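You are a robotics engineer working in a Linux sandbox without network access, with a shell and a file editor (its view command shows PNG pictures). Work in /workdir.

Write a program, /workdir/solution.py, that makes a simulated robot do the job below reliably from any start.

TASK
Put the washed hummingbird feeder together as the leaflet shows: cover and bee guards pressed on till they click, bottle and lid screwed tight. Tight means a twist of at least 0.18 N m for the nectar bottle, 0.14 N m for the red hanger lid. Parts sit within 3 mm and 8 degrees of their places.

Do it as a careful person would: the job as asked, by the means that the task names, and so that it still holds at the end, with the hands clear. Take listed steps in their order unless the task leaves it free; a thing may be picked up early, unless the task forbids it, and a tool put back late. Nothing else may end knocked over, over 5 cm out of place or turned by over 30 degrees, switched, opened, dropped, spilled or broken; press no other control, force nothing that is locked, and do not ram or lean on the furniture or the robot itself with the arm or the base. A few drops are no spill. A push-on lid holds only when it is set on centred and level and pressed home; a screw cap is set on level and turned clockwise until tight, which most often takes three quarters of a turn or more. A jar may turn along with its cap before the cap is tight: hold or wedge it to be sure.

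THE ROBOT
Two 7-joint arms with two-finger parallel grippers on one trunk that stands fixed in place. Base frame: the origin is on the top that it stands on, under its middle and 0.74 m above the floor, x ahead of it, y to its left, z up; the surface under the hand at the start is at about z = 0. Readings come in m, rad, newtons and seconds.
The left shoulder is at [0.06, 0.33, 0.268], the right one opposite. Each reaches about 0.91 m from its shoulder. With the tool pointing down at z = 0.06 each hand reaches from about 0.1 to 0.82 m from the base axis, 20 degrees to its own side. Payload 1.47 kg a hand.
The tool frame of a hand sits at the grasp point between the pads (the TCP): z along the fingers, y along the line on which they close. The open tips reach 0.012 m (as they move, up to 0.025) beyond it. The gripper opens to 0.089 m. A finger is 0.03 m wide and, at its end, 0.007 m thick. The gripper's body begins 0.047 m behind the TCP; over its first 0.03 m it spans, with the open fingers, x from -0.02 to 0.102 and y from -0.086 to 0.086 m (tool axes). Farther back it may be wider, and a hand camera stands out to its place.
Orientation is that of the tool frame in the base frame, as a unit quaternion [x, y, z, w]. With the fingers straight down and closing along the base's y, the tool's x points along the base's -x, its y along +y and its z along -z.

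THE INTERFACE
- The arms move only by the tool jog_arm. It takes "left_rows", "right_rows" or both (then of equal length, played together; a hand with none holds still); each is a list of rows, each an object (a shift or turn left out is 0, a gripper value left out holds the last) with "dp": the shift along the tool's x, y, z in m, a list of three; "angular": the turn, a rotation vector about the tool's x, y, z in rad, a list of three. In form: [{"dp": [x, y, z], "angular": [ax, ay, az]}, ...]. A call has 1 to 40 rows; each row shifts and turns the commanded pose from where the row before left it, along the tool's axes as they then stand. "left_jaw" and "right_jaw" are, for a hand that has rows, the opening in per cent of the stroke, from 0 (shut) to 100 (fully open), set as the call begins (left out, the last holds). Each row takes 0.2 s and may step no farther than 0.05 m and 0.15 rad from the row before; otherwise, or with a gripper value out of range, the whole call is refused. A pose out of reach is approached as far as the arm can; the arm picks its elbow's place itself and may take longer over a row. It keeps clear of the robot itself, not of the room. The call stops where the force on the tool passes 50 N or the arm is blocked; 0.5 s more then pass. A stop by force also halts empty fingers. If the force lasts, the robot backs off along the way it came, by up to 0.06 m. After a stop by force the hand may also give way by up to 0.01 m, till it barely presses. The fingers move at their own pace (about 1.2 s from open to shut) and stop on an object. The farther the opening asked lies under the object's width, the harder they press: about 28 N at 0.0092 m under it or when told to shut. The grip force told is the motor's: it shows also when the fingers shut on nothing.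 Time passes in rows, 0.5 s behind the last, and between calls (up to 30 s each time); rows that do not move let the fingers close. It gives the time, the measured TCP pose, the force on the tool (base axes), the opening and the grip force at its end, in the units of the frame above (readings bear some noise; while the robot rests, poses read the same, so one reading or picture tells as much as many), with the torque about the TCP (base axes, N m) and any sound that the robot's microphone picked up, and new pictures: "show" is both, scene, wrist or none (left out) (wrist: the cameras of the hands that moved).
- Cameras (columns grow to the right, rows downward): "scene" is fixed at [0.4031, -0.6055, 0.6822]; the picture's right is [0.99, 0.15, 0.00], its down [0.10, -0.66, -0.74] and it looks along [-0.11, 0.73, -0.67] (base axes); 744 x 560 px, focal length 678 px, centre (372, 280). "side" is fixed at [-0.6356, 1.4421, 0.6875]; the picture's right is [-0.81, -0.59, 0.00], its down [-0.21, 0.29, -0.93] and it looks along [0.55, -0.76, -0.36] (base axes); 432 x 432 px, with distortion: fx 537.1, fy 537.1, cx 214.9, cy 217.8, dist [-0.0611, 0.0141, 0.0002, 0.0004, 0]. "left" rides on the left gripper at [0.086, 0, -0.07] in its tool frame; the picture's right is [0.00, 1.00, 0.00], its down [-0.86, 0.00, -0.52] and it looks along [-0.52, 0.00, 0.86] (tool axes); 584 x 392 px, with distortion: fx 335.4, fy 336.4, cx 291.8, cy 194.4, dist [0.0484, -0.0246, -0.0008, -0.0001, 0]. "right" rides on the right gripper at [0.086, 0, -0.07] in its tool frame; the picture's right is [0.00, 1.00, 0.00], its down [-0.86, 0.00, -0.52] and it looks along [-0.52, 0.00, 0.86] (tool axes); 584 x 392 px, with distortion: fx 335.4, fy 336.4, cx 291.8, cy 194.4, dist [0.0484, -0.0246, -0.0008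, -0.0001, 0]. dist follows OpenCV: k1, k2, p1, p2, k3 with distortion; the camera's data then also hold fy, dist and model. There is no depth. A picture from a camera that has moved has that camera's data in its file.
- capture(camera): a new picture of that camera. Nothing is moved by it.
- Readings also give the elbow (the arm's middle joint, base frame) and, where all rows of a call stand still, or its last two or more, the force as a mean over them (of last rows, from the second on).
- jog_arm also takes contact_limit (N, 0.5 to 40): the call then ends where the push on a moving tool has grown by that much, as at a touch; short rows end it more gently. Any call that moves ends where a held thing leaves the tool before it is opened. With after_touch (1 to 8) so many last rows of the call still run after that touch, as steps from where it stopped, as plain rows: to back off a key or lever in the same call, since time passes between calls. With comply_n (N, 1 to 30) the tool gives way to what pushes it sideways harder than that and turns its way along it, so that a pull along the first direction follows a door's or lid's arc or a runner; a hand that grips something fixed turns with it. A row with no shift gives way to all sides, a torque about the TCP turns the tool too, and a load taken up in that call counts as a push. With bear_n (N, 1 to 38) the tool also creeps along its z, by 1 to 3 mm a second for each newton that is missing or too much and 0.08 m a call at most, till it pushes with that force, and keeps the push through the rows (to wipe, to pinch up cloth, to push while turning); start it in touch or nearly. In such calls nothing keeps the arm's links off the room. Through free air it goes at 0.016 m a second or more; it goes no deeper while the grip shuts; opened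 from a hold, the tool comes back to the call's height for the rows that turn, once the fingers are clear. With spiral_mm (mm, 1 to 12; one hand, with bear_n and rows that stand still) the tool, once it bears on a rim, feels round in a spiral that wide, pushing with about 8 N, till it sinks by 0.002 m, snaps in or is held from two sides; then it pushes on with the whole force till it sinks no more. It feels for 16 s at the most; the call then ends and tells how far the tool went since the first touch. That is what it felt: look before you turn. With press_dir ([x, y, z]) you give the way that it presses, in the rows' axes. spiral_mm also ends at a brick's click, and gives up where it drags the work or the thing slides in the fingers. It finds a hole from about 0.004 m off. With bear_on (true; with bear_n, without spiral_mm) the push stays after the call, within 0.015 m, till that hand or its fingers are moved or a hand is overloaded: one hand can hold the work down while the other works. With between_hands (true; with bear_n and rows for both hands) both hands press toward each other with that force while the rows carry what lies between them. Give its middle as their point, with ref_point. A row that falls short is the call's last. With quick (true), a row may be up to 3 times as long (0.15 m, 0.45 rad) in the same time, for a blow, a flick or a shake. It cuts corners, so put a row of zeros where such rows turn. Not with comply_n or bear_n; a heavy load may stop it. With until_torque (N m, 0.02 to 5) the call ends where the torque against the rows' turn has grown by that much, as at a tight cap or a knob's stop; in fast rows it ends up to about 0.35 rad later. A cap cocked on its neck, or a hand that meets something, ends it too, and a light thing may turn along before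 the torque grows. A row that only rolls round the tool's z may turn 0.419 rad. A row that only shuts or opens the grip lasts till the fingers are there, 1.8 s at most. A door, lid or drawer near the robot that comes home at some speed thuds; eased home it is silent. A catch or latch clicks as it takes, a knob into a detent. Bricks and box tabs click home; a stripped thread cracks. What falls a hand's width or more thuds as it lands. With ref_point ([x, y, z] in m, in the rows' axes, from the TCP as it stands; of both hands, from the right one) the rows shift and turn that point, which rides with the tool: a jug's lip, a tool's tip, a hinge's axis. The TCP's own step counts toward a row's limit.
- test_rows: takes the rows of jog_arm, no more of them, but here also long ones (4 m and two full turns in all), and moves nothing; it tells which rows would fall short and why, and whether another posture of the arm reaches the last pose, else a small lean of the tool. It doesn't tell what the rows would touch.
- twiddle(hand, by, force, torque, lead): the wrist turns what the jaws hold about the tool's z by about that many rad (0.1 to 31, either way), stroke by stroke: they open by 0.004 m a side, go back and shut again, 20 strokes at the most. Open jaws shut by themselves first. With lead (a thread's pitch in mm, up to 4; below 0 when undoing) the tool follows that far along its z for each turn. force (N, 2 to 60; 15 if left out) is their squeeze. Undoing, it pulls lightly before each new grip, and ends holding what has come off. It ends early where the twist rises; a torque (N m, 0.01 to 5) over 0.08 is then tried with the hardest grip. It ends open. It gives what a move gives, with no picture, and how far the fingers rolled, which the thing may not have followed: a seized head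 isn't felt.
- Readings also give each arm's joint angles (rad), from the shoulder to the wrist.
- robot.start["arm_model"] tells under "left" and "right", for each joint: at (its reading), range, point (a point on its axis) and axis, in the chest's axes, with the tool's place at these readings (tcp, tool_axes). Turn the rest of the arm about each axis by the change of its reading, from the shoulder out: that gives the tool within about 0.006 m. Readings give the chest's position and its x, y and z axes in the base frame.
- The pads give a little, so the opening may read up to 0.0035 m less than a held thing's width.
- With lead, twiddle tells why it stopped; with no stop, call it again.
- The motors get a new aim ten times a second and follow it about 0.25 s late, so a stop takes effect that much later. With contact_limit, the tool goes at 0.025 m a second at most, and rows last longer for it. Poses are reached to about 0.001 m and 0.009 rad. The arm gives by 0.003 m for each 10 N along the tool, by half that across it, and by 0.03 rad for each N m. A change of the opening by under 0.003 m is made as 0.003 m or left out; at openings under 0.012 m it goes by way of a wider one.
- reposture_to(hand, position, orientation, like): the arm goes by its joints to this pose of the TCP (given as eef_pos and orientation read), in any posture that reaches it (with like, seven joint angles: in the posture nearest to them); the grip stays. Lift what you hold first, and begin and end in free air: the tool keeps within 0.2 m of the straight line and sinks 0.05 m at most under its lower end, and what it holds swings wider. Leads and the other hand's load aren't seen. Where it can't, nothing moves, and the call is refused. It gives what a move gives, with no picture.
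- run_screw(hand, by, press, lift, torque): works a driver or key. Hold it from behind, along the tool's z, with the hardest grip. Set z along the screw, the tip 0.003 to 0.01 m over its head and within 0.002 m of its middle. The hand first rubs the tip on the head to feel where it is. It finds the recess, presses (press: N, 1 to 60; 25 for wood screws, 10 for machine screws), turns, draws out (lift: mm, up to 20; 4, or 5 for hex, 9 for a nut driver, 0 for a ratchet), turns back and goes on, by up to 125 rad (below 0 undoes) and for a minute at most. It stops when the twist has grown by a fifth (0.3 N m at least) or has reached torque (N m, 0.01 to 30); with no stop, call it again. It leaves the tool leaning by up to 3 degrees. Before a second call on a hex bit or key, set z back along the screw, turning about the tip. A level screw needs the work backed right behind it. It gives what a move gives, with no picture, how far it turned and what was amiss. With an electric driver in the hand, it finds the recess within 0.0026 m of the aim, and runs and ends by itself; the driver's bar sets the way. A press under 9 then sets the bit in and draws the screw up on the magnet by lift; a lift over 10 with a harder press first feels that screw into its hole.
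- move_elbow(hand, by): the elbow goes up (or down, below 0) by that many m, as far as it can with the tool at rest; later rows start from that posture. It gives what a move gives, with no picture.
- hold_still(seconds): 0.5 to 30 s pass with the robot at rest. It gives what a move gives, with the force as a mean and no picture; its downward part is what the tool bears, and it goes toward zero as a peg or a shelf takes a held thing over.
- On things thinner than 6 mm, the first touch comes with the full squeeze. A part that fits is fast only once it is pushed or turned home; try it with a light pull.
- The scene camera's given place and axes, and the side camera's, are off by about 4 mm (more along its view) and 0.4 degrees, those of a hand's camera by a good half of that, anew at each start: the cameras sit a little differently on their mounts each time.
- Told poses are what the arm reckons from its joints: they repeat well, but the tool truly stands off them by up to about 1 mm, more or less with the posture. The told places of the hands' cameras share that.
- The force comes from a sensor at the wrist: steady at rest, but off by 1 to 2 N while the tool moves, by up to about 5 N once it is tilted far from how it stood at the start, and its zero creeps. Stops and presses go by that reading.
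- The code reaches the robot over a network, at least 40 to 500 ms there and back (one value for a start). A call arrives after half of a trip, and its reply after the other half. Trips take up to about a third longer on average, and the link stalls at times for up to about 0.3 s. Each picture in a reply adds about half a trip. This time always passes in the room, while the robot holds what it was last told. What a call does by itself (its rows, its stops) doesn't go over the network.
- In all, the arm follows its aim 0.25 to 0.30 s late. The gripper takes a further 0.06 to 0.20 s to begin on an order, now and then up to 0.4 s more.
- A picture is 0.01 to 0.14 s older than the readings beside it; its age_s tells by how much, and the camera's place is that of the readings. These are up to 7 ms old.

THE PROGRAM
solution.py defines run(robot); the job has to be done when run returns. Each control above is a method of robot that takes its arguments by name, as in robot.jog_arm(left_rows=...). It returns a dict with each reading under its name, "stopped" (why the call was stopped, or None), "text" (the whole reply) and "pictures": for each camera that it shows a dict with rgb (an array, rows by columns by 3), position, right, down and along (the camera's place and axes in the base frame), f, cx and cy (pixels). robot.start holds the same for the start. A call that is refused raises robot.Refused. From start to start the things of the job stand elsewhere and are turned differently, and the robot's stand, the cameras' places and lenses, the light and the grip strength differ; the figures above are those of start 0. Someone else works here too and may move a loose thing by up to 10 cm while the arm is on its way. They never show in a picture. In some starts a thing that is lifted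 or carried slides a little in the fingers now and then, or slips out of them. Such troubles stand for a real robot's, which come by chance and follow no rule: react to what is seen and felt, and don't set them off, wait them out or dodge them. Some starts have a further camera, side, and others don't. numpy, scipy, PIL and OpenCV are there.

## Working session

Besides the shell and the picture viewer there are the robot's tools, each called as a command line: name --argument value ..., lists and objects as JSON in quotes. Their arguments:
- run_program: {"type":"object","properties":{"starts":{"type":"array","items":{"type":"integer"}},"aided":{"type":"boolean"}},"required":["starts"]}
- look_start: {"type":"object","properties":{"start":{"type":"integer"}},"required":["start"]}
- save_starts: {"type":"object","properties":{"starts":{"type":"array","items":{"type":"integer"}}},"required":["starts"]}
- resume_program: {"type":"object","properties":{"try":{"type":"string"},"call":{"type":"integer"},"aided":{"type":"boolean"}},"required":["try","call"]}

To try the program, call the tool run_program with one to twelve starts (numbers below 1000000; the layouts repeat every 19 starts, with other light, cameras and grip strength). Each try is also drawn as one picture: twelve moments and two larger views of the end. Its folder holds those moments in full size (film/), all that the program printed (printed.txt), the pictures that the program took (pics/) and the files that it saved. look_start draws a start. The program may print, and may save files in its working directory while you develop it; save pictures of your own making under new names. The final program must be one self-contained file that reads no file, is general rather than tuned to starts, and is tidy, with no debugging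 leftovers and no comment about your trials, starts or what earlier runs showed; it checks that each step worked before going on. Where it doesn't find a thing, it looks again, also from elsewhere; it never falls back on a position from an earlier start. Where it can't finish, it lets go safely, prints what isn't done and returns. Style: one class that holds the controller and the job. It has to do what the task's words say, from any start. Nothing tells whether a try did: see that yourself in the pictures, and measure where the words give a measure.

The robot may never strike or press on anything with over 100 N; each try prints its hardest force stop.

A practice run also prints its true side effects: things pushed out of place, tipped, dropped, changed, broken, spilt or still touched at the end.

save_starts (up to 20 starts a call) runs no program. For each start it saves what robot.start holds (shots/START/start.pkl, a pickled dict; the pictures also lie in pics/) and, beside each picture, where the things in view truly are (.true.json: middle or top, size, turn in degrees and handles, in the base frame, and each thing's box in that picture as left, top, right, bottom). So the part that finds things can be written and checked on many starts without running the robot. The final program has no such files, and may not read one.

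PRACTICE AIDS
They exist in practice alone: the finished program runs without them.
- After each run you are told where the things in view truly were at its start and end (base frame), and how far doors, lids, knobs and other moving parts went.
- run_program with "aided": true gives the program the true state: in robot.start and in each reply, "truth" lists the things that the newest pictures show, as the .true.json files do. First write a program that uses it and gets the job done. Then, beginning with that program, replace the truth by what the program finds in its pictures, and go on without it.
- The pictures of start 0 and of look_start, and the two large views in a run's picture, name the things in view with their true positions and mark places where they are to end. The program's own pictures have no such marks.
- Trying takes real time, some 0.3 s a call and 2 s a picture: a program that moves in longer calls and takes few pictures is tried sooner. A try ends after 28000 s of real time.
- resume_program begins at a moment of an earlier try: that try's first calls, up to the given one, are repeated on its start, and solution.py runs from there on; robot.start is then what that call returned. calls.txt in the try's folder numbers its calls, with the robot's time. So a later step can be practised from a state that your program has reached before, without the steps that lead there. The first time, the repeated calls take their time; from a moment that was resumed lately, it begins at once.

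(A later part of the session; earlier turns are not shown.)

```bash
cd /workdir; cat src/30_see* src/40_find*
```

```text
    # ----------------------------------------------------------------- cameras

    def view(self, picture, hand=None):
        """A picture with its camera's pose, and a mask of what the own fingers hide."""
        axes = np.array([picture["right"], picture["down"], picture["along"]], float).T
        view = SimpleNamespace(
            rgb=np.asarray(picture["rgb"], np.float32), hand=hand,
            camera=(np.array(picture["position"], float), Rotation.from_matrix(axes).as_matrix()),
            focal=np.array([picture["f"], picture.get("fy", picture["f"])]),
            centre=np.array([picture["cx"], picture["cy"]]),
            lens=np.array(picture.get("dist", np.zeros(5)), float))
        view.hidden = np.zeros(view.rgb.shape[:2], np.uint8)
        if hand:
            view.tool = self.tool(hand)[0], view.camera[1] @ MOUNT[1].T
            view.gap = self.gap(hand)
            view.camera = chained(view.tool, self.mounts[hand])
            for side in (1, -1):
                pad = np.array([0, view.gap / 2, tip_depth(view.gap)])
                for box in (grid((-0.016, 0.016), (0, 0.009), (0, -0.06)),
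                            grid((-0.016, 0.016), (0, 0.016), (-0.015, -0.06)),
                            np.r_[grid((-0.02, 0.02), (0, 0.02), (-0.03,)), grid((-0.02, 0.02), (0, 0.05), (-0.06,))]):
                    self.hide(view, placed(view.tool, (box + pad) * [1, side, 1]))
        return view

    def hide(self, view, points):
        """Mask the part of a picture that a convex solid covers."""
        pixels = self.project(view, points)
        pixels = pixels[np.isfinite(pixels).all(axis=1)]
        if len(pixels) > 2:
            corners = cv2.convexHull(np.round(pixels).astype(np.int32))
            cv2.fillConvexPoly(view.hidden, corners, 1)
            cv2.polylines(view.hidden, [corners], True, 1, 5)

    def without(self, view, parts):
        """A picture with these parts masked as well."""
        bare = SimpleNamespace(**{**vars(view), "hidden": view.hidden.copy()})
        for part in parts:
            self.hide(bare, placed(part.pose, bulk_points(part.kind)))
        return bare

    @staticmethod
    def project(view, points):
        """The pixels of points; not a number for points behind the camera."""
        x, y, z = np.moveaxis((np.asarray(points) - view.camera[0]) @ view.camera[1], -1, 0)
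        z = np.where(z > 0.01, z, np.nan)
        x, y = x / z, y / z
        square = np.minimum(x * x + y * y, 1.5)
        k1, k2, p1, p2, k3 = view.lens
        stretch = 1 + square * (k1 + square * (k2 + square * k3))
        return view.centre + view.focal * np.stack([
            x * stretch + 2 * p1 * x * y + p2 * (square + 2 * x * x),
            y * stretch + 2 * p2 * x * y + p1 * (square + 2 * y * y)], axis=-1)

    @staticmethod
    def unproject(view, pixels, height):
        """Where the rays through pixels meet the level plane at this height."""
        matrix = np.r_[np.c_[np.diag(view.focal), view.centre], [UP]]
        flat = cv2.undistortPoints(np.array(pixels, float).reshape(-1, 1, 2), matrix, view.lens)[:, 0]
        rays = np.c_[flat, np.ones(len(flat))] @ view.camera[1].T
        return view.camera[0] + rays * ((height - view.camera[0][2]) / rays[:, 2])[:, None]

    @staticmethod
    def sample(image, pixels):
        pixels = np.nan_to_num(pixels, nan=-9.0)
        return map_coordinates(image, [pixels[..., 1], pixels[..., 0]], order=1, mode="nearest")

    def shows(self, view, pixels):
        """Which pixels lie in the picture and are not masked."""
        pixels = np.nan_to_num(pixels, nan=-9.0)
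        inside = ((pixels > 3) & (pixels < np.array(view.hidden.shape[::-1]) - 4)).all(axis=-1)
        return inside & (self.sample(view.hidden, pixels) == 0)

    # ---------------------------------------------------------------- outlines

    def contour(self, view, points):
        """Points along the outline of a convex solid, their outward normals in the
        picture, and a function that tells how far outside it any pixels lie."""
        pixels = self.project(view, points)
        if not np.isfinite(pixels).all():
            return np.zeros((0, 3)), np.zeros((0, 2)), lambda others: np.full(len(others), np.inf)
        first = cv2.convexHull(pixels.astype(np.float32), returnPoints=False)[:, 0]
        second = np.roll(first, -1)
        sides = pixels[second] - pixels[first]
        lengths = np.linalg.norm(sides, axis=1) + 1e-9
        normals = sides[:, ::-1] * [1, -1] / lengths[:, None]
        normals *= np.sign(np.sum(normals * (pixels[first] - pixels.mean(axis=0)), axis=1))[:, None]
        ends = np.cumsum(lengths)
        along = np.linspace(0, ends[-1], int(np.clip(ends[-1] / 3, 20, 160)), endpoint=False)
        side = np.searchsorted(ends, along)
        share = ((ends[side] - along) / lengths[side])[:, None]
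        offsets = np.sum(normals * pixels[first], axis=1)
        return (points[first[side]] * share + points[second[side]] * (1 - share), normals[side],
                lambda others: (others @ normals.T - offsets).max(axis=1))

    def outline(self, view, kind, pose):
        """The points where a part borders on its ground, and normals that leave the part."""
        looks, found = LOOKS[kind], []
        for name, sign in (("solids", 1), ("holes", -1)):
            contours = [self.contour(view, placed(pose, points)) for points in looks.get(name, ())]
            for own in contours:
                pixels = self.project(view, own[0])
                bare = np.ones(len(pixels), bool)
                for other in contours:
                    if other is not own:
                        bare &= sign * other[2](pixels) > -0.1
                found.append((own[0][bare], sign * own[1][bare]))
        for points, sign in looks.get("rims", ()):
            own = self.contour(view, placed(pose, points))
            found.append((own[0], sign * own[1]))
        points, normals = (np.vstack(column) for column in zip(*found))
        return points, normals

    def edges(self, image, pixels, normals, reach):
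        """How far along each normal the image falls most steeply, and how steeply."""
        steps = np.arange(-reach - 1.5, reach + 1.6, 0.5)
        line = pixels[:, None] + steps[:, None] * normals[:, None]
        across = normals[:, None, ::-1] * [0.8, -0.8]
        profile = sum(self.sample(image, line + k * across) for k in (-1, 0, 1)) / 3
        fall = np.maximum(profile[:, :-3] + profile[:, 1:-2] - profile[:, 2:-1] - profile[:, 3:], 0) / 2
        steps = steps[1:-2] + 0.25
        best = np.argmax((fall * np.exp(-0.5 * (steps / reach) ** 2))[:, 1:-1], axis=1) + 1
        before, peak, after = (fall[np.arange(len(pixels)), best + k] for k in (-1, 0, 1))
        between = np.clip(0.5 * (before - after) / np.minimum(before - 2 * peak + after, -1e-6), -1, 1)
        return steps[best] + 0.5 * between, peak

    def match(self, view, image, outline, pose, spread, reach, contrast=6.0, grain=1.0):
        """Shift and turn a pose till its outline lies on the edges of the image.

        spread tells how far it may be off along and about the base axes, reach how
        far the edges may lie, in grains of so many pixels. The result holds the
        pose, the share of the outline that is in sight and the share of that which
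        lies on an edge.
        """
        spread, moved = np.array(spread, float), np.zeros(6)
        result = SimpleNamespace(pose=pose, seen=0.0, quality=0.0, contrast=0.0)
        for radius in (reach, max(reach * 0.6, 2), max(reach * 0.3, 2), 2, 1.5):
            points, normals = outline(pose)
            pixels = self.project(view, points)
            shown = self.shows(view, pixels)
            if shown.sum() < 8:
                return result
            points, normals, pixels = points[shown], normals[shown], pixels[shown]
            offsets, strength = self.edges(image, pixels, grain * normals, radius)
            motions = [*np.eye(3), *(np.cross(axis, points - pose[0]) for axis in np.eye(3))]
            slopes = np.array([np.sum((self.project(view, points + 1e-4 * motion) - pixels) * normals, axis=1)
                               for motion in motions]).T * 1e4 * spread / grain
            step = np.zeros(6)
            for width in np.geomspace(radius, max(0.4, radius / 5), 6):
                weights = np.clip(strength / (2 * contrast), 0, 1) ** 2 / (1 + ((offsets - slopes @ step) / width) ** 2)
                weighted = slopes.T * weights
                step = np.linalg.solve(weighted @ slopes + 2 * np.eye(6), weighted @ offsets - 2 * moved)
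            moved += step
            pose = pose[0] + (step * spread)[:3], turn((step * spread)[3:]) @ pose[1]
        good = (np.abs(offsets - slopes @ step) < 1.0) & (strength > contrast)
        return SimpleNamespace(pose=pose, seen=shown.mean(), quality=good.mean(), contrast=np.median(strength))

    def fit(self, view, kind, pose, within=0.004, spread=None):
        """Match a part of this kind that lies within some distance of a pose."""
        if spread is None:
            spread = [0.02, 0.02, 0, 0, 0, 0.5 if kind == "flower" or abs(pose[1][2, 2]) < 0.99 else 0]
        scale = view.focal[0] / np.linalg.norm(middle(pose, kind) - view.camera[0])
        grain = max(1.0, 0.0005 * scale)
        return self.match(view, view.rgb @ np.float32(LOOKS[kind]["colour"]), lambda at: self.outline(view, kind, at),
                          pose, spread, max(2.5, within * scale / grain), LOOKS[kind].get("contrast", 6), grain)

    def darkness(self, view, kind, pose):
        """How much darker than its rim the bore is that a part in this pose shows; 0 if it shows none."""
        toward = (view.camera[0] - pose[0]) @ pose[1][:, 2] / np.linalg.norm(view.camera[0] - pose[0])
        for radius, height, side in LOOKS[kind].get("bores", ()):
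            if side * toward > 0.3:
                points = placed(pose, rings((0.55 * radius, height), (radius + 1.7, height), points=12))
                bore, rim = np.split(self.sample(view.rgb[..., 1], self.project(view, points)) + 1, 2)
                return max(1 - np.percentile(bore, 70) / np.percentile(rim, 20), -0.2)
        return 0.0

    def calibrate(self, view):
        """The camera's true place on its hand as the open fingers show it, and the match's quality."""
        bare = SimpleNamespace(**{**vars(view), "hidden": 0 * view.hidden, "camera": MOUNT})
        pad = np.array([0, view.gap / 2, tip_depth(view.gap)])
        sides = [(side, (np.linspace(*edge) + pad) * [1, side, 1]) for side in (1, -1) for edge in FINGER_EDGES]

        def outline(pose):
            normals = []
            for side, points in sides:
                pixels = self.project(bare, placed(pose, np.r_[points, [(pad + [0, 0.004, -0.01]) * [1, side, 1]]]))
                normal = (pixels[-2] - pixels[0])[::-1] * [1, -1]
                normal *= np.sign(normal @ (pixels[0] - pixels[-1])) / np.linalg.norm(normal)
                normals += [normal] * len(points)
            return placed(pose, np.vstack([points for _, points in sides])), np.array(normals)

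        black = -16 * np.sqrt(view.rgb.mean(axis=2))
        found = max((self.match(bare, black, outline, (shift, np.eye(3)), [0.01] * 3 + [0.008] * 3, 14)
                     for shift in grid((-0.003, 0.003), (-0.003, 0.003), (0,))), key=lambda match: match.quality)
        return chained(inverse(found.pose), MOUNT), found.quality

    def port_marks(self, view, pose, tops=PORTS):
        """Correct the cover's pose by the dark holes in its ports; None if too few show."""
        scale = view.focal[0] / np.linalg.norm(placed(pose, tops).mean(axis=0) - view.camera[0])
        red = view.rgb[..., 0]
        disc = cv2.getStructuringElement(cv2.MORPH_ELLIPSE, (int(0.004 * scale) | 1,) * 2)
        pits = cv2.morphologyEx(red, cv2.MORPH_BLACKHAT, disc)
        smooth = cv2.GaussianBlur(pits, (0, 0), 0.0007 * scale) * (1 - view.hidden)
        trials = [(pose[0] + shift, pose[1] @ turn(angle * UP))
                  for angle in np.arange(-45, 45, 1.0) * DEGREE
                  for shift in grid((-0.001, 0, 0.001), (-0.001, 0, 0.001), (0,))]
        pixels = self.project(view, np.array([placed(trial, tops) for trial in trials]))
        pose = trials[int(np.argmax((np.sqrt(self.sample(smooth, pixels)) * self.shows(view, pixels)).sum(axis=1)))]
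        size = int(0.0022 * scale) + 1
        window = np.stack(np.meshgrid(*[np.arange(-size, size + 0.1, 0.5)] * 2), axis=-1).reshape(-1, 2)
        marks = {}
        for index, top in enumerate(placed(pose, tops)):
            pixel = self.project(view, top)
            if not self.shows(view, pixel + window).all():
                continue
            depths = self.sample(smooth, pixel + window)
            if depths.max() > 18:
                pixels = pixel + window[np.argmax(depths)] + window
                weights = np.maximum(self.sample(pits, pixels) - 0.5 * depths.max(), 0) + 1e-9
                mark = self.unproject(view, weights @ pixels / weights.sum(), top[2])[0]
                if apart(mark, top) < 0.0015:
                    marks[index] = mark
        if len(marks) < 2:
            return None
        seen, model = np.array(list(marks.values())), placed(pose, tops[list(marks)])
        arms, targets = model - model.mean(axis=0), seen - seen.mean(axis=0)
        twist = turn(np.arctan2(np.cross(arms, targets)[:, 2].sum(), np.sum(arms * targets)) * UP)
        pose = seen.mean(axis=0) + twist @ (pose[0] - model.mean(axis=0)), twist @ pose[1]
        return SimpleNamespace(pose=pose, marks=marks,
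                               error=np.abs(placed(pose, tops[list(marks)]) - seen).max())

    # ---------------------------------------------------------- finding things

    def screen(self, view):
        """Mask what the robot, its loads and the leaflet hide of the table."""
        balls = [self.stand] + [self.robot_balls(hand) for hand in HANDS if hand != view.hand]
        circle = rings((1200, 0), points=10)
        for *centre, radius in np.vstack(balls):
            ray = centre - view.camera[0]
            facing = Rotation.align_vectors([ray], [UP])[0].as_matrix()
            if ray @ view.camera[1][:, 2] > 0.3 * np.linalg.norm(ray):
                self.hide(view, placed((centre, facing), circle * max(radius, 0.01)))
        for part in filter(None, self.held.values()):
            for piece in PERCH_PIECES if part.kind == "perch" else [bulk_points(part.kind)]:
                self.hide(view, placed(self.carried(part), piece))
        if self.leaflet is not None:
            foot = grid((-1.05, 1.05), (-1.1, 1), (0,)) * LEAFLET
            top = grid((-1.05, 1.05), (0.4,), (1.04,)) * LEAFLET
            corners = placed(self.leaflet, np.r_[foot, top])
            self.hide(view, np.vstack([np.linspace(first, second, 12) for first in corners for second in corners]))
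        return view

    def overhead(self, view, image, height, cell):
< truncated lines 253-272 >
...ots):
                image, bias = (drawn, 0.3) if index < len(RED_SPOTS) else (pale * (1 - red) ** 2, 0.8)
                laid, shown = self.overhead(view, image, spot[2], cell)
                layers[index] = layers[index] + (laid - bias) * shown
        most, pose = -np.inf, None
        for yaw in np.arange(0, 360, 2) * DEGREE:
            votes = sum(np.roll(layer, np.round(-spot[:2] / cell).astype(int), (0, 1))
                        for layer, spot in zip(layers, spots @ turn(yaw * UP).T))
            peak = np.unravel_index(np.argmax(votes), votes.shape)
            if votes[peak] > most:
                most, pose = votes[peak], (np.r_[MAP_CORNER + cell * np.array(peak), 0], turn(yaw * UP))
        return pose, most

    def refine_leaflet(self, view):
        sheet = on_sheet(list(product(np.linspace(-210, 210, 9), np.linspace(0, 300, 7))))
        found = self.match(view, view.rgb[..., 2], lambda at: self.contour(view, placed(at, sheet))[:2],
                           self.leaflet, [0.004, 0.004, 0, 0, 0, 0.04], 9, contrast=12)
        if found.quality * found.seen > 0.2:
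            self.leaflet = found.pose

    def blobs(self, view, kinds):
        """Kinds and places of whatever has the colour and size of one of these kinds, the plainest first."""
        cell, plane = 0.0025, 0.012
        laid, shown = self.overhead(view, np.log(cv2.GaussianBlur(view.rgb, (0, 0), 0.8) + 8), plane, cell)
        shown = shown.astype(np.float32)
        radii = np.hypot(*np.mgrid[-35:36, -35:36]) * cell
        for kind in kinds:
            inner, outer, height, least = BLOBS[kind]
            tint, means, sure = laid @ np.float32(LOOKS[kind]["colour"]) * shown, [], shown > 0
            for low, high in (inner, outer):
                ring = np.float32((radii >= low) & (radii <= high))
                cover = cv2.filter2D(shown, -1, ring / ring.sum(), borderType=cv2.BORDER_CONSTANT)
                total = cv2.filter2D(tint, -1, ring / ring.sum(), borderType=cv2.BORDER_CONSTANT)
                means.append(total / np.maximum(cover, 0.1))
                sure &= cover > 0.5
            excess = (means[0] - means[1]) * sure
            peaks = np.argwhere((excess > least) & (excess == maximum_filter(excess, int(2 * outer[1] / cell))))
            spots = np.c_[MAP_CORNER + cell * peaks, np.full(len(peaks), plane)]
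            spots += (spots - view.camera[0]) * (plane - height) / (view.camera[0][2] - plane)
            reach = cdist(spots[:, :2], [self.shoulder(hand)[:2] for hand in HANDS]).min(axis=1)
            strengths = excess[tuple(peaks.T)] * (reach < 0.95) * (self.from_leaflet(spots) > -0.02)
            for index in np.argsort(-strengths)[:COUNT[kind] + 4]:
                if strengths[index] > 0:
                    yield kind, spots[index] * [1, 1, 0]

    def rail(self, view):
        """The match of the perch's green rail, by which the feeder shows whatever is on it."""
        cell, logs = 0.0025, np.log(cv2.GaussianBlur(view.rgb, (0, 0), 0.8) + 8)
        green = np.clip((logs[..., 1] - logs[..., ::2].mean(axis=2)) / 0.25, 0, 1)
        laid, shown = self.overhead(view, green, 0.006, cell)
        beside = np.abs(np.hypot(*np.mgrid[-40:41, -40:41]) * cell - 0.0824)
        votes = cv2.filter2D(laid * shown, -1, np.float32((beside < 0.003) - 0.5 * (np.abs(beside - 0.011) < 0.003)))
        peak = np.unravel_index(np.argmax(votes), votes.shape)
        return self.fit(view, "rail", (np.r_[MAP_CORNER + cell * np.array(peak), 0], np.eye(3)), 0.004)

    def fit_unturned(self, view, kind, spot):
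        """Match a part near a spot, however it is turned; one that was lost may also have toppled."""
        def merit(found):
            return found.quality + 0.6 * self.darkness(view, kind, found.pose) - doubt * is_toppled(kind, found.pose)

        doubt = max(np.linalg.norm(spot - view.camera[0]) - 0.15, 0.05)
        within, matches = 0.003 + 0.1 * BULK[kind][0][0] + 0.005 * (kind == "bottle"), []
        for tilt in RESTS.get(kind, (0,))[:None if kind in self.missed else 1]:
            yaws = range(0, 360, 30) if tilt % 180 else (0, 24, 48) if kind == "flower" else (0,)
            poses = [resting(kind, spot, tipped(yaw * DEGREE, tilt * DEGREE)) for yaw in yaws]
            rough = sorted((self.fit(view, kind, pose, within) for pose in poses), key=merit)
            matches += rough[-1:] + [self.fit(view, kind, found.pose, within) for found in rough[-3:]]
        return max(matches, key=merit)

    def credible(self, view, kind, found):
        """Whether a match is good enough to be taken for a part."""
        if kind == "flower":
            return found.seen > 0.55 and found.quality > 0.7 and found.contrast > 35
        if kind == "guard":
            pixels = self.project(view, placed(found.pose, rings((5.5, 7), points=12)))
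            red, green, blue = (np.median(self.sample(view.rgb[..., channel], pixels)) for channel in range(3))
            if min(red, green) < 1.35 * blue or green < 0.5 * red:
                return False
        return found.seen > 0.5 and found.quality > (0.45 if kind in ("basin", "perch", "cover") else 0.56)

    @staticmethod
    def sure(part):
        return part.trust > 0.5 and part.blur < 0.008

    def lacks(self, kind):
        """Whether any part of this kind is not accounted for, or cannot be taken where it is."""
        return sum(part.kind == kind and (part.fitted or self.sure(part) and part.awkward < 2)
                   for part in self.parts) < COUNT[kind]

    def loose(self, kind):
        return [part for part in self.parts if part.kind == kind and not part.fitted]

    def fitted(self, kind):
        return [part for part in self.parts if part.kind == kind and part.fitted]

    def anchor(self):
        """The part by which the feeder is known: its uppermost large one."""
        return next((parts[0] for parts in map(self.fitted, ("cover", "perch", "basin")) if parts), None)

    def feeder(self):
        """The feeder's pose: the middle of its underside, with x toward a port."""
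        anchor = self.anchor()
        return anchor.pose[0] * [1, 1, 0], anchor.pose[1]

    def relocate(self, part, pose):
        """Note where a part is; the feeder moves as one."""
        motion = chained(pose, inverse(part.pose))
        for other in self.parts:
            if part.fitted and other.fitted:
                other.pose = chained(motion, other.pose)
        part.pose = pose

    def forget(self, part):
        self.missed[part.kind] = middle(self.carried(part), part.kind)
        self.parts.remove(part)
        self.held = {hand: None if load is part else load for hand, load in self.held.items()}

    def notice(self, view):
        """Bring the list of parts up to date with a picture."""
        self.screen(view)
        anchor, sighted = self.anchor(), []
        built = [part for part in self.parts if part.fitted and self.fitted("perch")]
        if built:
            found = self.rail(view)
            if found.quality > 0.35 and found.seen > 0.25:
                found.pose = raised(found.pose, anchor.pose[0][2])
                self.enter(view, anchor.kind, found, anchor)
        busy = Counter(part.kind for part in built + list(filter(None, self.held.values())))
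        for kind, spot in self.blobs(self.without(view, built), [kind for kind in BLOBS if busy[kind] < COUNT[kind]]):
            if all(apart(spot, middle(part.pose, part.kind)) > 0.8 * BULK[part.kind][0][0] + 0.005
                   for part in built + sighted):
                found = self.fit_unturned(view, kind, spot)
                if self.credible(view, kind, found):
                    sighted.append(self.enter(view, kind, found, anchor if kind == "basin" else None))
        for part in list(self.parts):
            if part not in sighted and part not in self.held.values() and not part.fitted:
                self.review(view, part)

    def review(self, view, part):
        """Correct or drop the entry of a part that a picture ought to show as it is known, but does not."""
        blur = self.blur(view, part.pose)
        known = self.fit(view, part.kind, part.pose, part.blur + blur)
        if known.seen > 0.5 and known.quality < 0.6 and blur < 1.5 * part.blur + 0.006:
            found = self.fit_unturned(view, part.kind, middle(part.pose, part.kind))
            if found.quality > max(known.quality + 0.2, 0.7) and self.credible(view, part.kind, found):
                self.enter(view, part.kind, found, part)
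            elif known.quality < 0.3 and known.seen > 0.9:
                self.forget(part)

    @staticmethod
    def blur(view, pose):
        """How far off a place may be that this picture tells."""
        return 0.012 * np.linalg.norm(pose[0] - view.camera[0]) + (0 if view.hand else 0.005)

    def enter(self, view, kind, found, part=None):
        """Enter a sighting in the list, as a known part's or a new one's."""
        blur, spot = self.blur(view, found.pose), middle(found.pose, kind)
        part = part or next((part for part in self.loose(kind) if part not in self.held.values() and apart(
            middle(part.pose, kind), spot) < 1.2 * BULK[kind][0][0] + part.blur + blur), None)
        if part is None:
            part = SimpleNamespace(number=next(self.numbers), kind=kind, pose=found.pose, fitted=False,
                                   blur=blur, trust=0.0, awkward=0, tight=False,
                                   grip=None, in_hand=None, gripped=None, load=0.0)
            self.parts.append(part)
        if blur <= 1.3 * part.blur or apart(middle(part.pose, kind), spot) > blur + part.blur:
            self.relocate(part, (found.pose[0], found.pose[1] if kind in RESTS else part.pose[1]))
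            part.blur = blur
        part.trust = max(part.trust, found.quality - 10 * blur)
        return part

    def inspect(self, spot, turned=0.0):
        """Look at a spot from a hand high over it; give the picture, or None if no hand can take one."""
        options = []
        for hand, tilt, aside, distance in product(HANDS, (30, 15, 45, 0, 60), (0, 0.7, -0.7, 1.5, -1.5), (0.45, 0.33)):
            rotation = heading(azimuth(spot - self.shoulder(hand)) + aside + turned, tilt * DEGREE)
            position = spot - distance * (rotation @ MOUNT[1])[:, 2] - rotation @ MOUNT[0]
            cost = abs(tilt - 30) / 100 + abs(aside) / 5 - distance + 2 * bool(self.held[hand])
            options.append((cost + apart(spot, self.shoulder(hand)), hand, [(position, rotation)]))
        plan = self.choose(self.plans(options, STROKE, margin=0.04))
        if plan is None:
            return None
        self.travel(plan)
        view = self.open_look(plan.hand)
        self.refine_leaflet(view)
        self.notice(view)
        return view

    def open_look(self, hand, pose=None):
        """Take a picture, with an empty hand wide open; its fingers then show how the camera sits."""
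        if self.held[hand]:
            return self.look(hand, pose)
        if self.gap(hand) < STROKE - 0.003:
            self.jog(hand, gap=STROKE)
        view = self.look(hand, pose)
        self.adjust_mount(view)
        return view

    def adjust_mount(self, view):
        """Work out anew how a camera sits on its hand, from this picture and the best earlier ones."""
        mount, quality = self.calibrate(view)
        known = self.calibrations[view.hand]
        known.append((quality, *mount[0], *turn_between(MOUNT[1], mount[1])))
        best = np.median([entry[1:] for entry in known if entry[0] > max(known)[0] - 0.12], axis=0)
        self.mounts[view.hand] = best[:3], turn(best[3:]) @ MOUNT[1]
        view.camera = chained(view.tool, self.mounts[view.hand])

    def scene(self):
        return self.view(self.call("capture", camera="scene")["pictures"]["scene"])

    def search(self, done, near, within=2.0):
        """Look over the table, twice if need be, till something is done: first where a missing
        part seems to be, then outward from a spot."""
        if not done():
            self.notice(self.scene())
        for turned in (0.0, 1.2):
            spots = grid(np.arange(0, 0.95, 0.07), np.arange(-0.7, 0.71, 0.07), (0.01,))
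            reach = cdist(spots[:, :2], [self.shoulder(hand)[:2] for hand in HANDS]).min(axis=1)
            spots = spots[(reach > 0.08) & (reach < 0.9) & (self.from_leaflet(spots) > 0.01)
                          & (np.linalg.norm(spots - near, axis=1) < within)]
            while len(spots) and not done():
                leads = [part.pose[0] for part in sorted(self.parts, key=lambda part: -part.trust)
                         if self.lacks(part.kind) and not self.sure(part) and cdist([part.pose[0]], spots).min() < 0.06]
                first = leads[0] if leads else spots[np.argmin(np.linalg.norm(spots - near, axis=1))]
                distances = np.linalg.norm(spots - first, axis=1)
                view = self.inspect(first if leads else spots[distances < 0.18].mean(axis=0), turned)
                unseen = distances > 0.08
                if view is not None:
                    patches = self.project(view, spots[:, None] + rings((30, 0), points=4))
                    unseen &= ~self.shows(view, patches).all(axis=1)
                    if not done():
                        self.notice(self.scene())
                spots = spots[unseen]
        return done()

    def orient(self):
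        """Find the leaflet, which stands at the back of the work place; if it does not show well, look round."""
        for hand in HANDS:
            self.adjust_mount(self.first_views[hand])
        views = [self.screen(view) for view in self.first_views.values()]
        pose, votes = self.find_leaflet(views)
        for hand in HANDS * 3:
            if votes > 9.5:
                break
            (position, rotation), joints = self.tool(hand), self.joints(hand)
            roll = turn(-1.3 * np.sign(joints[6]) * self.forward(hand, joints)[2][6])
            views.append(self.screen(self.look(hand, (np.r_[position[:2], 0.38], roll @ rotation))))
            pose, votes = self.find_leaflet(views)
        self.note_leaflet(pose)
        for view in views:
            self.refine_leaflet(view)
        for view in views["side" in self.first_views:]:
            self.notice(view)

    def survey(self):
        """Find the parts; where they lie tells how far the table reaches."""
        if self.search(lambda: not any(map(self.lacks, COUNT)), self.leaflet[0] / 2):
            self.parts = [part for kind, number in COUNT.items() for part in sorted(
                filter(self.sure, self.loose(kind)), key=lambda part: -part.trust)[:number]]
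        self.tabletop = [*(part.pose[0] for part in filter(self.sure, self.parts)),
                         *placed(self.leaflet, grid((-1, 1), (0,), (0,)) * LEAFLET),
                         *(spot for hand in HANDS for spot in (self.shoulder(hand), self.first_views[hand].tool[0]))]
```

```bash
cd /workdir; cat src/50_hold*
```

```text
    # ------------------------------------------------------ taking and putting

    def holder(self, part):
        return next((hand for hand in HANDS if self.held[hand] is part), None)

    def carried(self, part):
        """Where a part is now, be it in a hand or not."""
        hand = self.holder(part)
        return chained(self.tool(hand), part.in_hand) if hand else part.pose

    def builders(self, spot, spare=0.0):
        """The hands that can do all the work on a feeder at this spot, or that much off it."""
        def able(hand):
            out = azimuth(spot - self.shoulder(hand))
            return 0.26 + spare < apart(spot, self.shoulder(hand)) < 0.65 - spare and all(
                self.postures(hand, [(spot + aside * level(out) + height * UP, heading(out))])
                for aside, height in ((-0.041 - spare, 0.06), (0.041 + spare, 0.13), (spare, 0.24)))

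        return [hand for hand in HANDS if able(hand)]

    @staticmethod
    def grasps(kind, pose, purpose):
        """Tool poses that grip a part, each with a cost, in order to "fit" it to the feeder,
        to "right" it where it has toppled, or just to "move" it from an awkward place."""
        grip, own, foot = grip_for(kind, pose), azimuth(pose[1][:, 0]), azimuth(-pose[1][:, 2])
        if purpose == ("fit" if is_toppled(kind, pose) else "right"):
            return
        if kind == "bottle":
            fitting = purpose == "fit"
            ways = product((0,), (45, 38, 52), (0,)) if fitting else product((0, np.pi), (0, 20, 40, -20), (0, 15, -15))
            for about, tilt, roll in ways:
                rotation = turn(roll * DEGREE * level(foot)) @ heading(foot + about, tilt * DEGREE)
                position = placed(pose, [0, 0, 0.08 if fitting else 0.068]) - 0.008 * rotation[:, 2]
                yield (abs(tilt - 45 * fitting) + 2 * abs(roll)) / 50, (position, rotation)
            return
        first, step = dict(cover=(own + np.pi / 4, 90), flower=(own + np.pi / 2, 36)).get(
            kind, (0, 7.5 if purpose == "move" else 15))
        if is_toppled(kind, pose):
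            first, step = (0, 15) if pose[1][2, 2] < -0.9 else (foot, 360 if purpose == "right" else 180)
            if (kind, purpose) == ("guard", "move"):
                step = 15
        tilts = dict(fit=(0,), right=(55,) if kind == "flower" else (55, 45), move=(0, 12, 22, 33, 45, 55))[purpose]
        aside = dict(perch=0.0577, basin=0.0545).get(kind, 0)
        for yaw, tilt, side in product(first + np.arange(0, 360, step) * DEGREE, tilts, (1, -1) if aside else (1,)):
            rotation, tips = heading(yaw, tilt * DEGREE), [0, 0, tip_depth(grip.width + 0.006 * (kind == "seal"))]
            spot = middle(pose, kind) * [1, 1, 0] + side * aside * rotation[:, 1] + grip.tips * UP
            if kind == "lid" and is_toppled(kind, pose):
                spot, tips = middle(pose, kind), [0, 0, 0.008]
            elif tilt:
                tips[0] = -0.015
                spot -= 0.0024 / np.tan(2 * tilt * DEGREE) * level(yaw)
                spot[2] = 0.0012 if grip.tips < 0.003 else grip.tips
            yield abs(tilt - tilts[0]) / 50, (spot - rotation @ tips, rotation)

    def grasp_plans(self, part, hands, purpose, pose=None):
        """Plans for gripping a part. A grip that has been tried before ranks lower; where none was
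        found before, the fingers may use up the margins that things are given."""
        pose = pose or part.pose
        grip, options = grip_for(part.kind, pose), []
        for (cost, tool), hand in product(self.grasps(part.kind, pose, purpose), hands):
            cost += abs(apart(tool[0], self.shoulder(hand)) - 0.45) + 0.5 * apart(tool[0], self.tool(hand)[0])
            cost += 0.3 * sum(is_close(tool, tried, 0.01, 0.1) for tried in self.grips_tried)
            options.append((cost, hand, [stood_off(tool, grip.over), raised(tool, 0.02), tool]))
        return self.plans(options, grip.open, [part], -0.005 if part.awkward and purpose == "move" else 0.001)

    def measure(self, view, part):
        """Measure a loose part in a near picture."""
        self.notice(view)
        if part not in self.parts:
            raise Setback(f"the {part.kind} is no longer where it was")
        found = self.fit(view, part.kind, part.pose, 0.003)
        if found.quality < 0.35:
            self.forget(part)
            raise Setback(f"the {part.kind} does not show where it was")
        part.pose, part.blur = found.pose, self.blur(view, found.pose)
        if part.kind == "cover":
            marks = self.port_marks(view, part.pose)
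            part.pose = marks.pose if marks else part.pose

    def approach(self, part, hands, purpose):
        """Bring a hand over a part, till a look shows that it is well placed to grip it."""
        plan = self.choose(self.grasp_plans(part, hands, purpose))
        for _ in range(6):
            if plan is None:
                return None
            hand = plan.hand
            self.travel(plan)
            self.measure(self.open_look(hand, plan.poses[0]), part)
            plan = (self.choose(self.grasp_plans(part, [hand], purpose))
                    or self.choose(self.grasp_plans(part, hands, purpose)))
            if plan and plan.hand == hand and is_close(self.tool(hand), plan.poses[0], 0.018, 0.4):
                return plan
        raise Setback(f"the hand does not get lined up with the {part.kind}")

    def pick(self, part, hands, purpose):
        """Take a loose part and lift it; tell whether any of these hands has a grip on it."""
        plan = self.approach(part, hands, purpose)
        if plan is None:
            return False
        hand, grip, hold = plan.hand, grip_for(part.kind, part.pose), chained(inverse(part.pose), plan.poses[-1])
        self.jog(hand, plan.poses[0], gap=grip.open)
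        above = 0.055 if part.kind == "bottle" else BULK[part.kind][-1][2] + 0.012
        view = self.look(hand, raised(plan.poses[-1], above), step=0.015)
        found = self.fit(view, part.kind, part.pose, 0.003)
        if found.quality < 0.3 or apart(found.pose[0], part.pose[0]) > 0.004:
            raise Setback(f"the {part.kind} has moved")
        part.pose = found.pose
        tool = chained(part.pose, hold)
        self.grips_tried.append(tool)
        self.align(hand, raised(tool, self.tool(hand)[0][2] - tool[0][2] - 0.008))
        if self.jog(hand, tool, step=0.004, still=2, contact_limit=6) and self.tool(hand)[0][2] > tool[0][2] + 0.002:
            raise Setback(f"the fingers met something on their way to the {part.kind}")
        self.jog(hand, gap=grip.shut)
        view = self.look(hand)
        if abs(self.gap(hand) - grip.width) > min(0.003, 0.5 * grip.width):
            self.forget(part)
            raise Setback(f"the fingers did not get hold of the {part.kind}")
        part.in_hand = chained(inverse(view.tool), part.pose)
        if part.kind not in ("perch", "basin"):
            part.in_hand[0][1] = 0
        found = self.fit(view, part.kind, chained(view.tool, part.in_hand), 0.002)
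        if found.quality > 0.5 and part.kind != "seal":
            part.in_hand = chained(inverse(view.tool), found.pose)
        self.held[hand], part.grip, part.gripped = part, grip, view
        self.jog(hand, raised(tool, 0.02), step=0.01)
        if not self.check_hold(self.look(hand, stood_off(tool, grip.over), step=0.015), part) and purpose == "fit":
            raise Setback(f"the {part.kind} has slid in the fingers")
        return True

    def sighted_hold(self, view, part):
        """How a large part sits in the fingers: as it was known to, unless a picture clearly shows otherwise."""
        def fit(pose):
            return self.fit(own, part.kind, pose, 0.003, spread)

        own = SimpleNamespace(**{**vars(view), "camera": chained(inverse(view.tool), view.camera)})
        spread = [0.01, 0.0005, 0.01, 0.005, 0.15, 0.005] if part.kind == "bottle" else [0.003] * 3 + [0.05] * 3
        kept = self.fit(own, part.kind, part.in_hand, 0.001, [0.0001] * 3 + [0.001] * 3)
        best = near = fit(part.in_hand)
        for _ in range(3 * (part.kind == "bottle" or best.quality < 0.45)):
            slides = [(shift, turn([0, angle, 0])) for shift in grid((-0.004, 0.004), (0,), (-0.004, 0.004))
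                      for angle in (-0.09, 0.09)]
            best = max([best] + [fit(chained(slide, best.pose)) for slide in slides], key=lambda found: found.quality)
        for found in (near, best):
            if found.quality > kept.quality + 0.12:
                kept = found
        return kept

    def steadiness(self, view, part):
        """How well a held part's edges lie where they lay when it was gripped, less how well they do elsewhere."""
        def ridges(picture):
            slopes = np.linalg.norm(np.gradient(cv2.GaussianBlur(np.sqrt(picture.rgb), (0, 0), 1), axis=0), axis=2)
            slopes = slopes / (slopes + 0.3)
            return slopes - cv2.blur(slopes, (1, 13))

        own = SimpleNamespace(**{**vars(view), "hidden": 0 * view.hidden})
        self.hide(own, placed(self.carried(part), bulk_points(part.kind)))
        area, shifts = own.hidden > view.hidden, np.arange(-25, 26)
        before, now = ridges(part.gripped)[area], ridges(view)
        likeness = np.array([np.corrcoef(before, np.roll(now, shift, axis=0)[area])[0, 1] for shift in shifts])
        return likeness[np.abs(shifts) < 3].max() - likeness[np.abs(shifts) > 3].max()

    def check_hold(self, view, part):
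        """See how a part now sits in the fingers; tell whether that is known well enough to fit it."""
        part.load = self.load(view.hand)
        if part.kind not in ("perch", "basin", "bottle"):
            return self.steadiness(view, part) > -0.05
        found = self.sighted_hold(view, part)
        if found.quality > 0.45:
            part.in_hand = found.pose
        return found.quality > 0.35

    def release(self, hand, gap):
        part, self.held[hand] = self.held[hand], None
        part.pose = chained(self.tool(hand), part.in_hand)
        self.jog(hand, gap=gap)

    def free_spots(self, part, radius):
        """Spots on the table, among the things on it, that have this much room round them."""
        spots = grid(np.arange(0.1, 0.8, 0.02), np.arange(-0.6, 0.6, 0.02), (0.004,))
        spots = spots[Delaunay(np.array(self.tabletop)[:, :2]).find_simplex(spots[:, :2]) >= 0]
        stand = cdist(spots[:, :2], self.stand[self.stand[:, 2] < 0.15, :2]).min(axis=1)
        room = np.min([self.from_parts(spots, [part]), self.from_leaflet(spots) - 0.04, stand - 0.13], axis=0)
        if part.kind != "basin":
            room = np.minimum(room, np.linalg.norm(spots - self.feeder()[0], axis=1) - 0.09)
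        return spots[room > radius] * [1, 1, 0]

    def over_spot(self, part, spot, rotation):
        """The tool pose in which a held part, turned so, or else the hand, is about to touch the table at a spot."""
        tool = chained(resting(part.kind, spot, rotation), inverse(part.in_hand))
        balls = self.hand_balls(tool, part.grip.width)
        return raised(tool, max(0, *(balls[:, 3] + 0.009 * (balls[:, 3] > 0.015) - balls[:, 2])))

    def put_down(self, part, spots, suits, righting=False):
        """Set a held part down as it lay, or else turned over, on the first of these spots that suits."""
        hand, grip, rotation = self.holder(part), part.grip, part.pose[1]
        if righting:
            rotation = turn(-RIGHTING[part.kind] * DEGREE * part.gripped.tool[1][:, 1]) @ rotation
        for spot in spots:
            # A part that ends up on its side is best taken again with its underside facing away from the arm.
            out, options = level(azimuth(spot - self.shoulder(hand))), []
            for turned in (turn(yaw * UP) @ rotation for yaw in np.arange(0, 360, 30) * DEGREE):
                tool = self.over_spot(part, spot, turned)
                options.append((0.5 * turned[:, 2] @ out, hand, [raised(tool, grip.over), tool]))
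            plan = self.choose(plan for plan in self.plans(options, grip.open, margin=0.008)
                               if suits(settled(part.kind, chained(plan.poses[-1], part.in_hand))))
            if plan:
                break
        else:
            raise Setback(f"there is no free spot for the {part.kind}")
        self.travel(plan)
        self.check_hold(self.look(hand, plan.poses[0]), part)
        self.jog(hand, raised(plan.poses[-1], 0.02), step=0.015)
        self.lower(hand, 0.024, 3)
        self.release(hand, grip.open)
        self.lift(hand, grip.over, step=0.015)
        part.pose, part.blur = settled(part.kind, part.pose), 0.007
        if righting:
            self.forget(part)

    def set_aside(self, part, righting=False):
        """Put a held part where it can be taken well for what comes next."""
        def cost(spot):
            reach = min(max(abs(apart(spot, self.shoulder(hand)) - 0.46), 0.13) for hand in hands)
            return apart(spot, here) + 3 * reach + 2 * max(0.28 - spot[0], 0)

        def suits(pose):
            purpose = "right" if is_toppled(part.kind, pose) else "fit"
            return self.choose(islice(self.grasp_plans(part, hands, purpose, pose), 4))

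        hands, here = self.builders(self.feeder()[0]) or HANDS, middle(self.carried(part), part.kind)
        radius = 0.06 if part.kind == "bottle" else 0.04 if righting else BULK[part.kind][0][0]
        spots = [spot for margin in (0.03, 0.012)
                 for spot in sorted(self.free_spots(part, radius + margin), key=cost)[:40]]
        self.put_down(part, spots, suits, righting)

    def find(self, kind):
        """The likeliest loose part of a kind. Any that is missing is looked for, on the feeder too."""
        def complete():
            return not self.lacks(kind)

        near = self.missed.get(kind, self.leaflet[0])
        for diagonal in (0, 1) if self.fitted("cover") else ():
            if self.search(complete, near, 0.3 if apart(near, self.seat()) < 0.2 else 2.0):
                break
            before = self.seat()
            self.shed(diagonal)
            near = (before + self.seat()) / 2
        self.search(complete, near)
        if not self.loose(kind):
            raise Setback(f"no {kind} is to be seen")
        site = self.seat() if self.anchor() else self.leaflet[0]
        return max(self.loose(kind), key=lambda part: (
            min(part.trust, 0.6) - 0.1 * apart(part.pose[0], site) - part.awkward))

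    def fetch(self, kind):
        """Take a part of this kind so that it can be fitted; it may first have to be righted or moved."""
        for _ in range(8):
            part = self.find(kind)
            if self.pick(part, self.builders(self.feeder()[0]) or HANDS, "fit"):
                return part
            if self.pick(part, HANDS, "right"):
                self.set_aside(part, righting=True)
            elif self.pick(part, HANDS, "move"):
                self.set_aside(part)
            else:
                part.awkward += 1
                self.missed[kind] = middle(part.pose, kind)
                self.inspect(part.pose[0])
                raise Setback(f"the {kind} is out of reach")
        raise Setback(f"there is no room to grip the {kind}")
```

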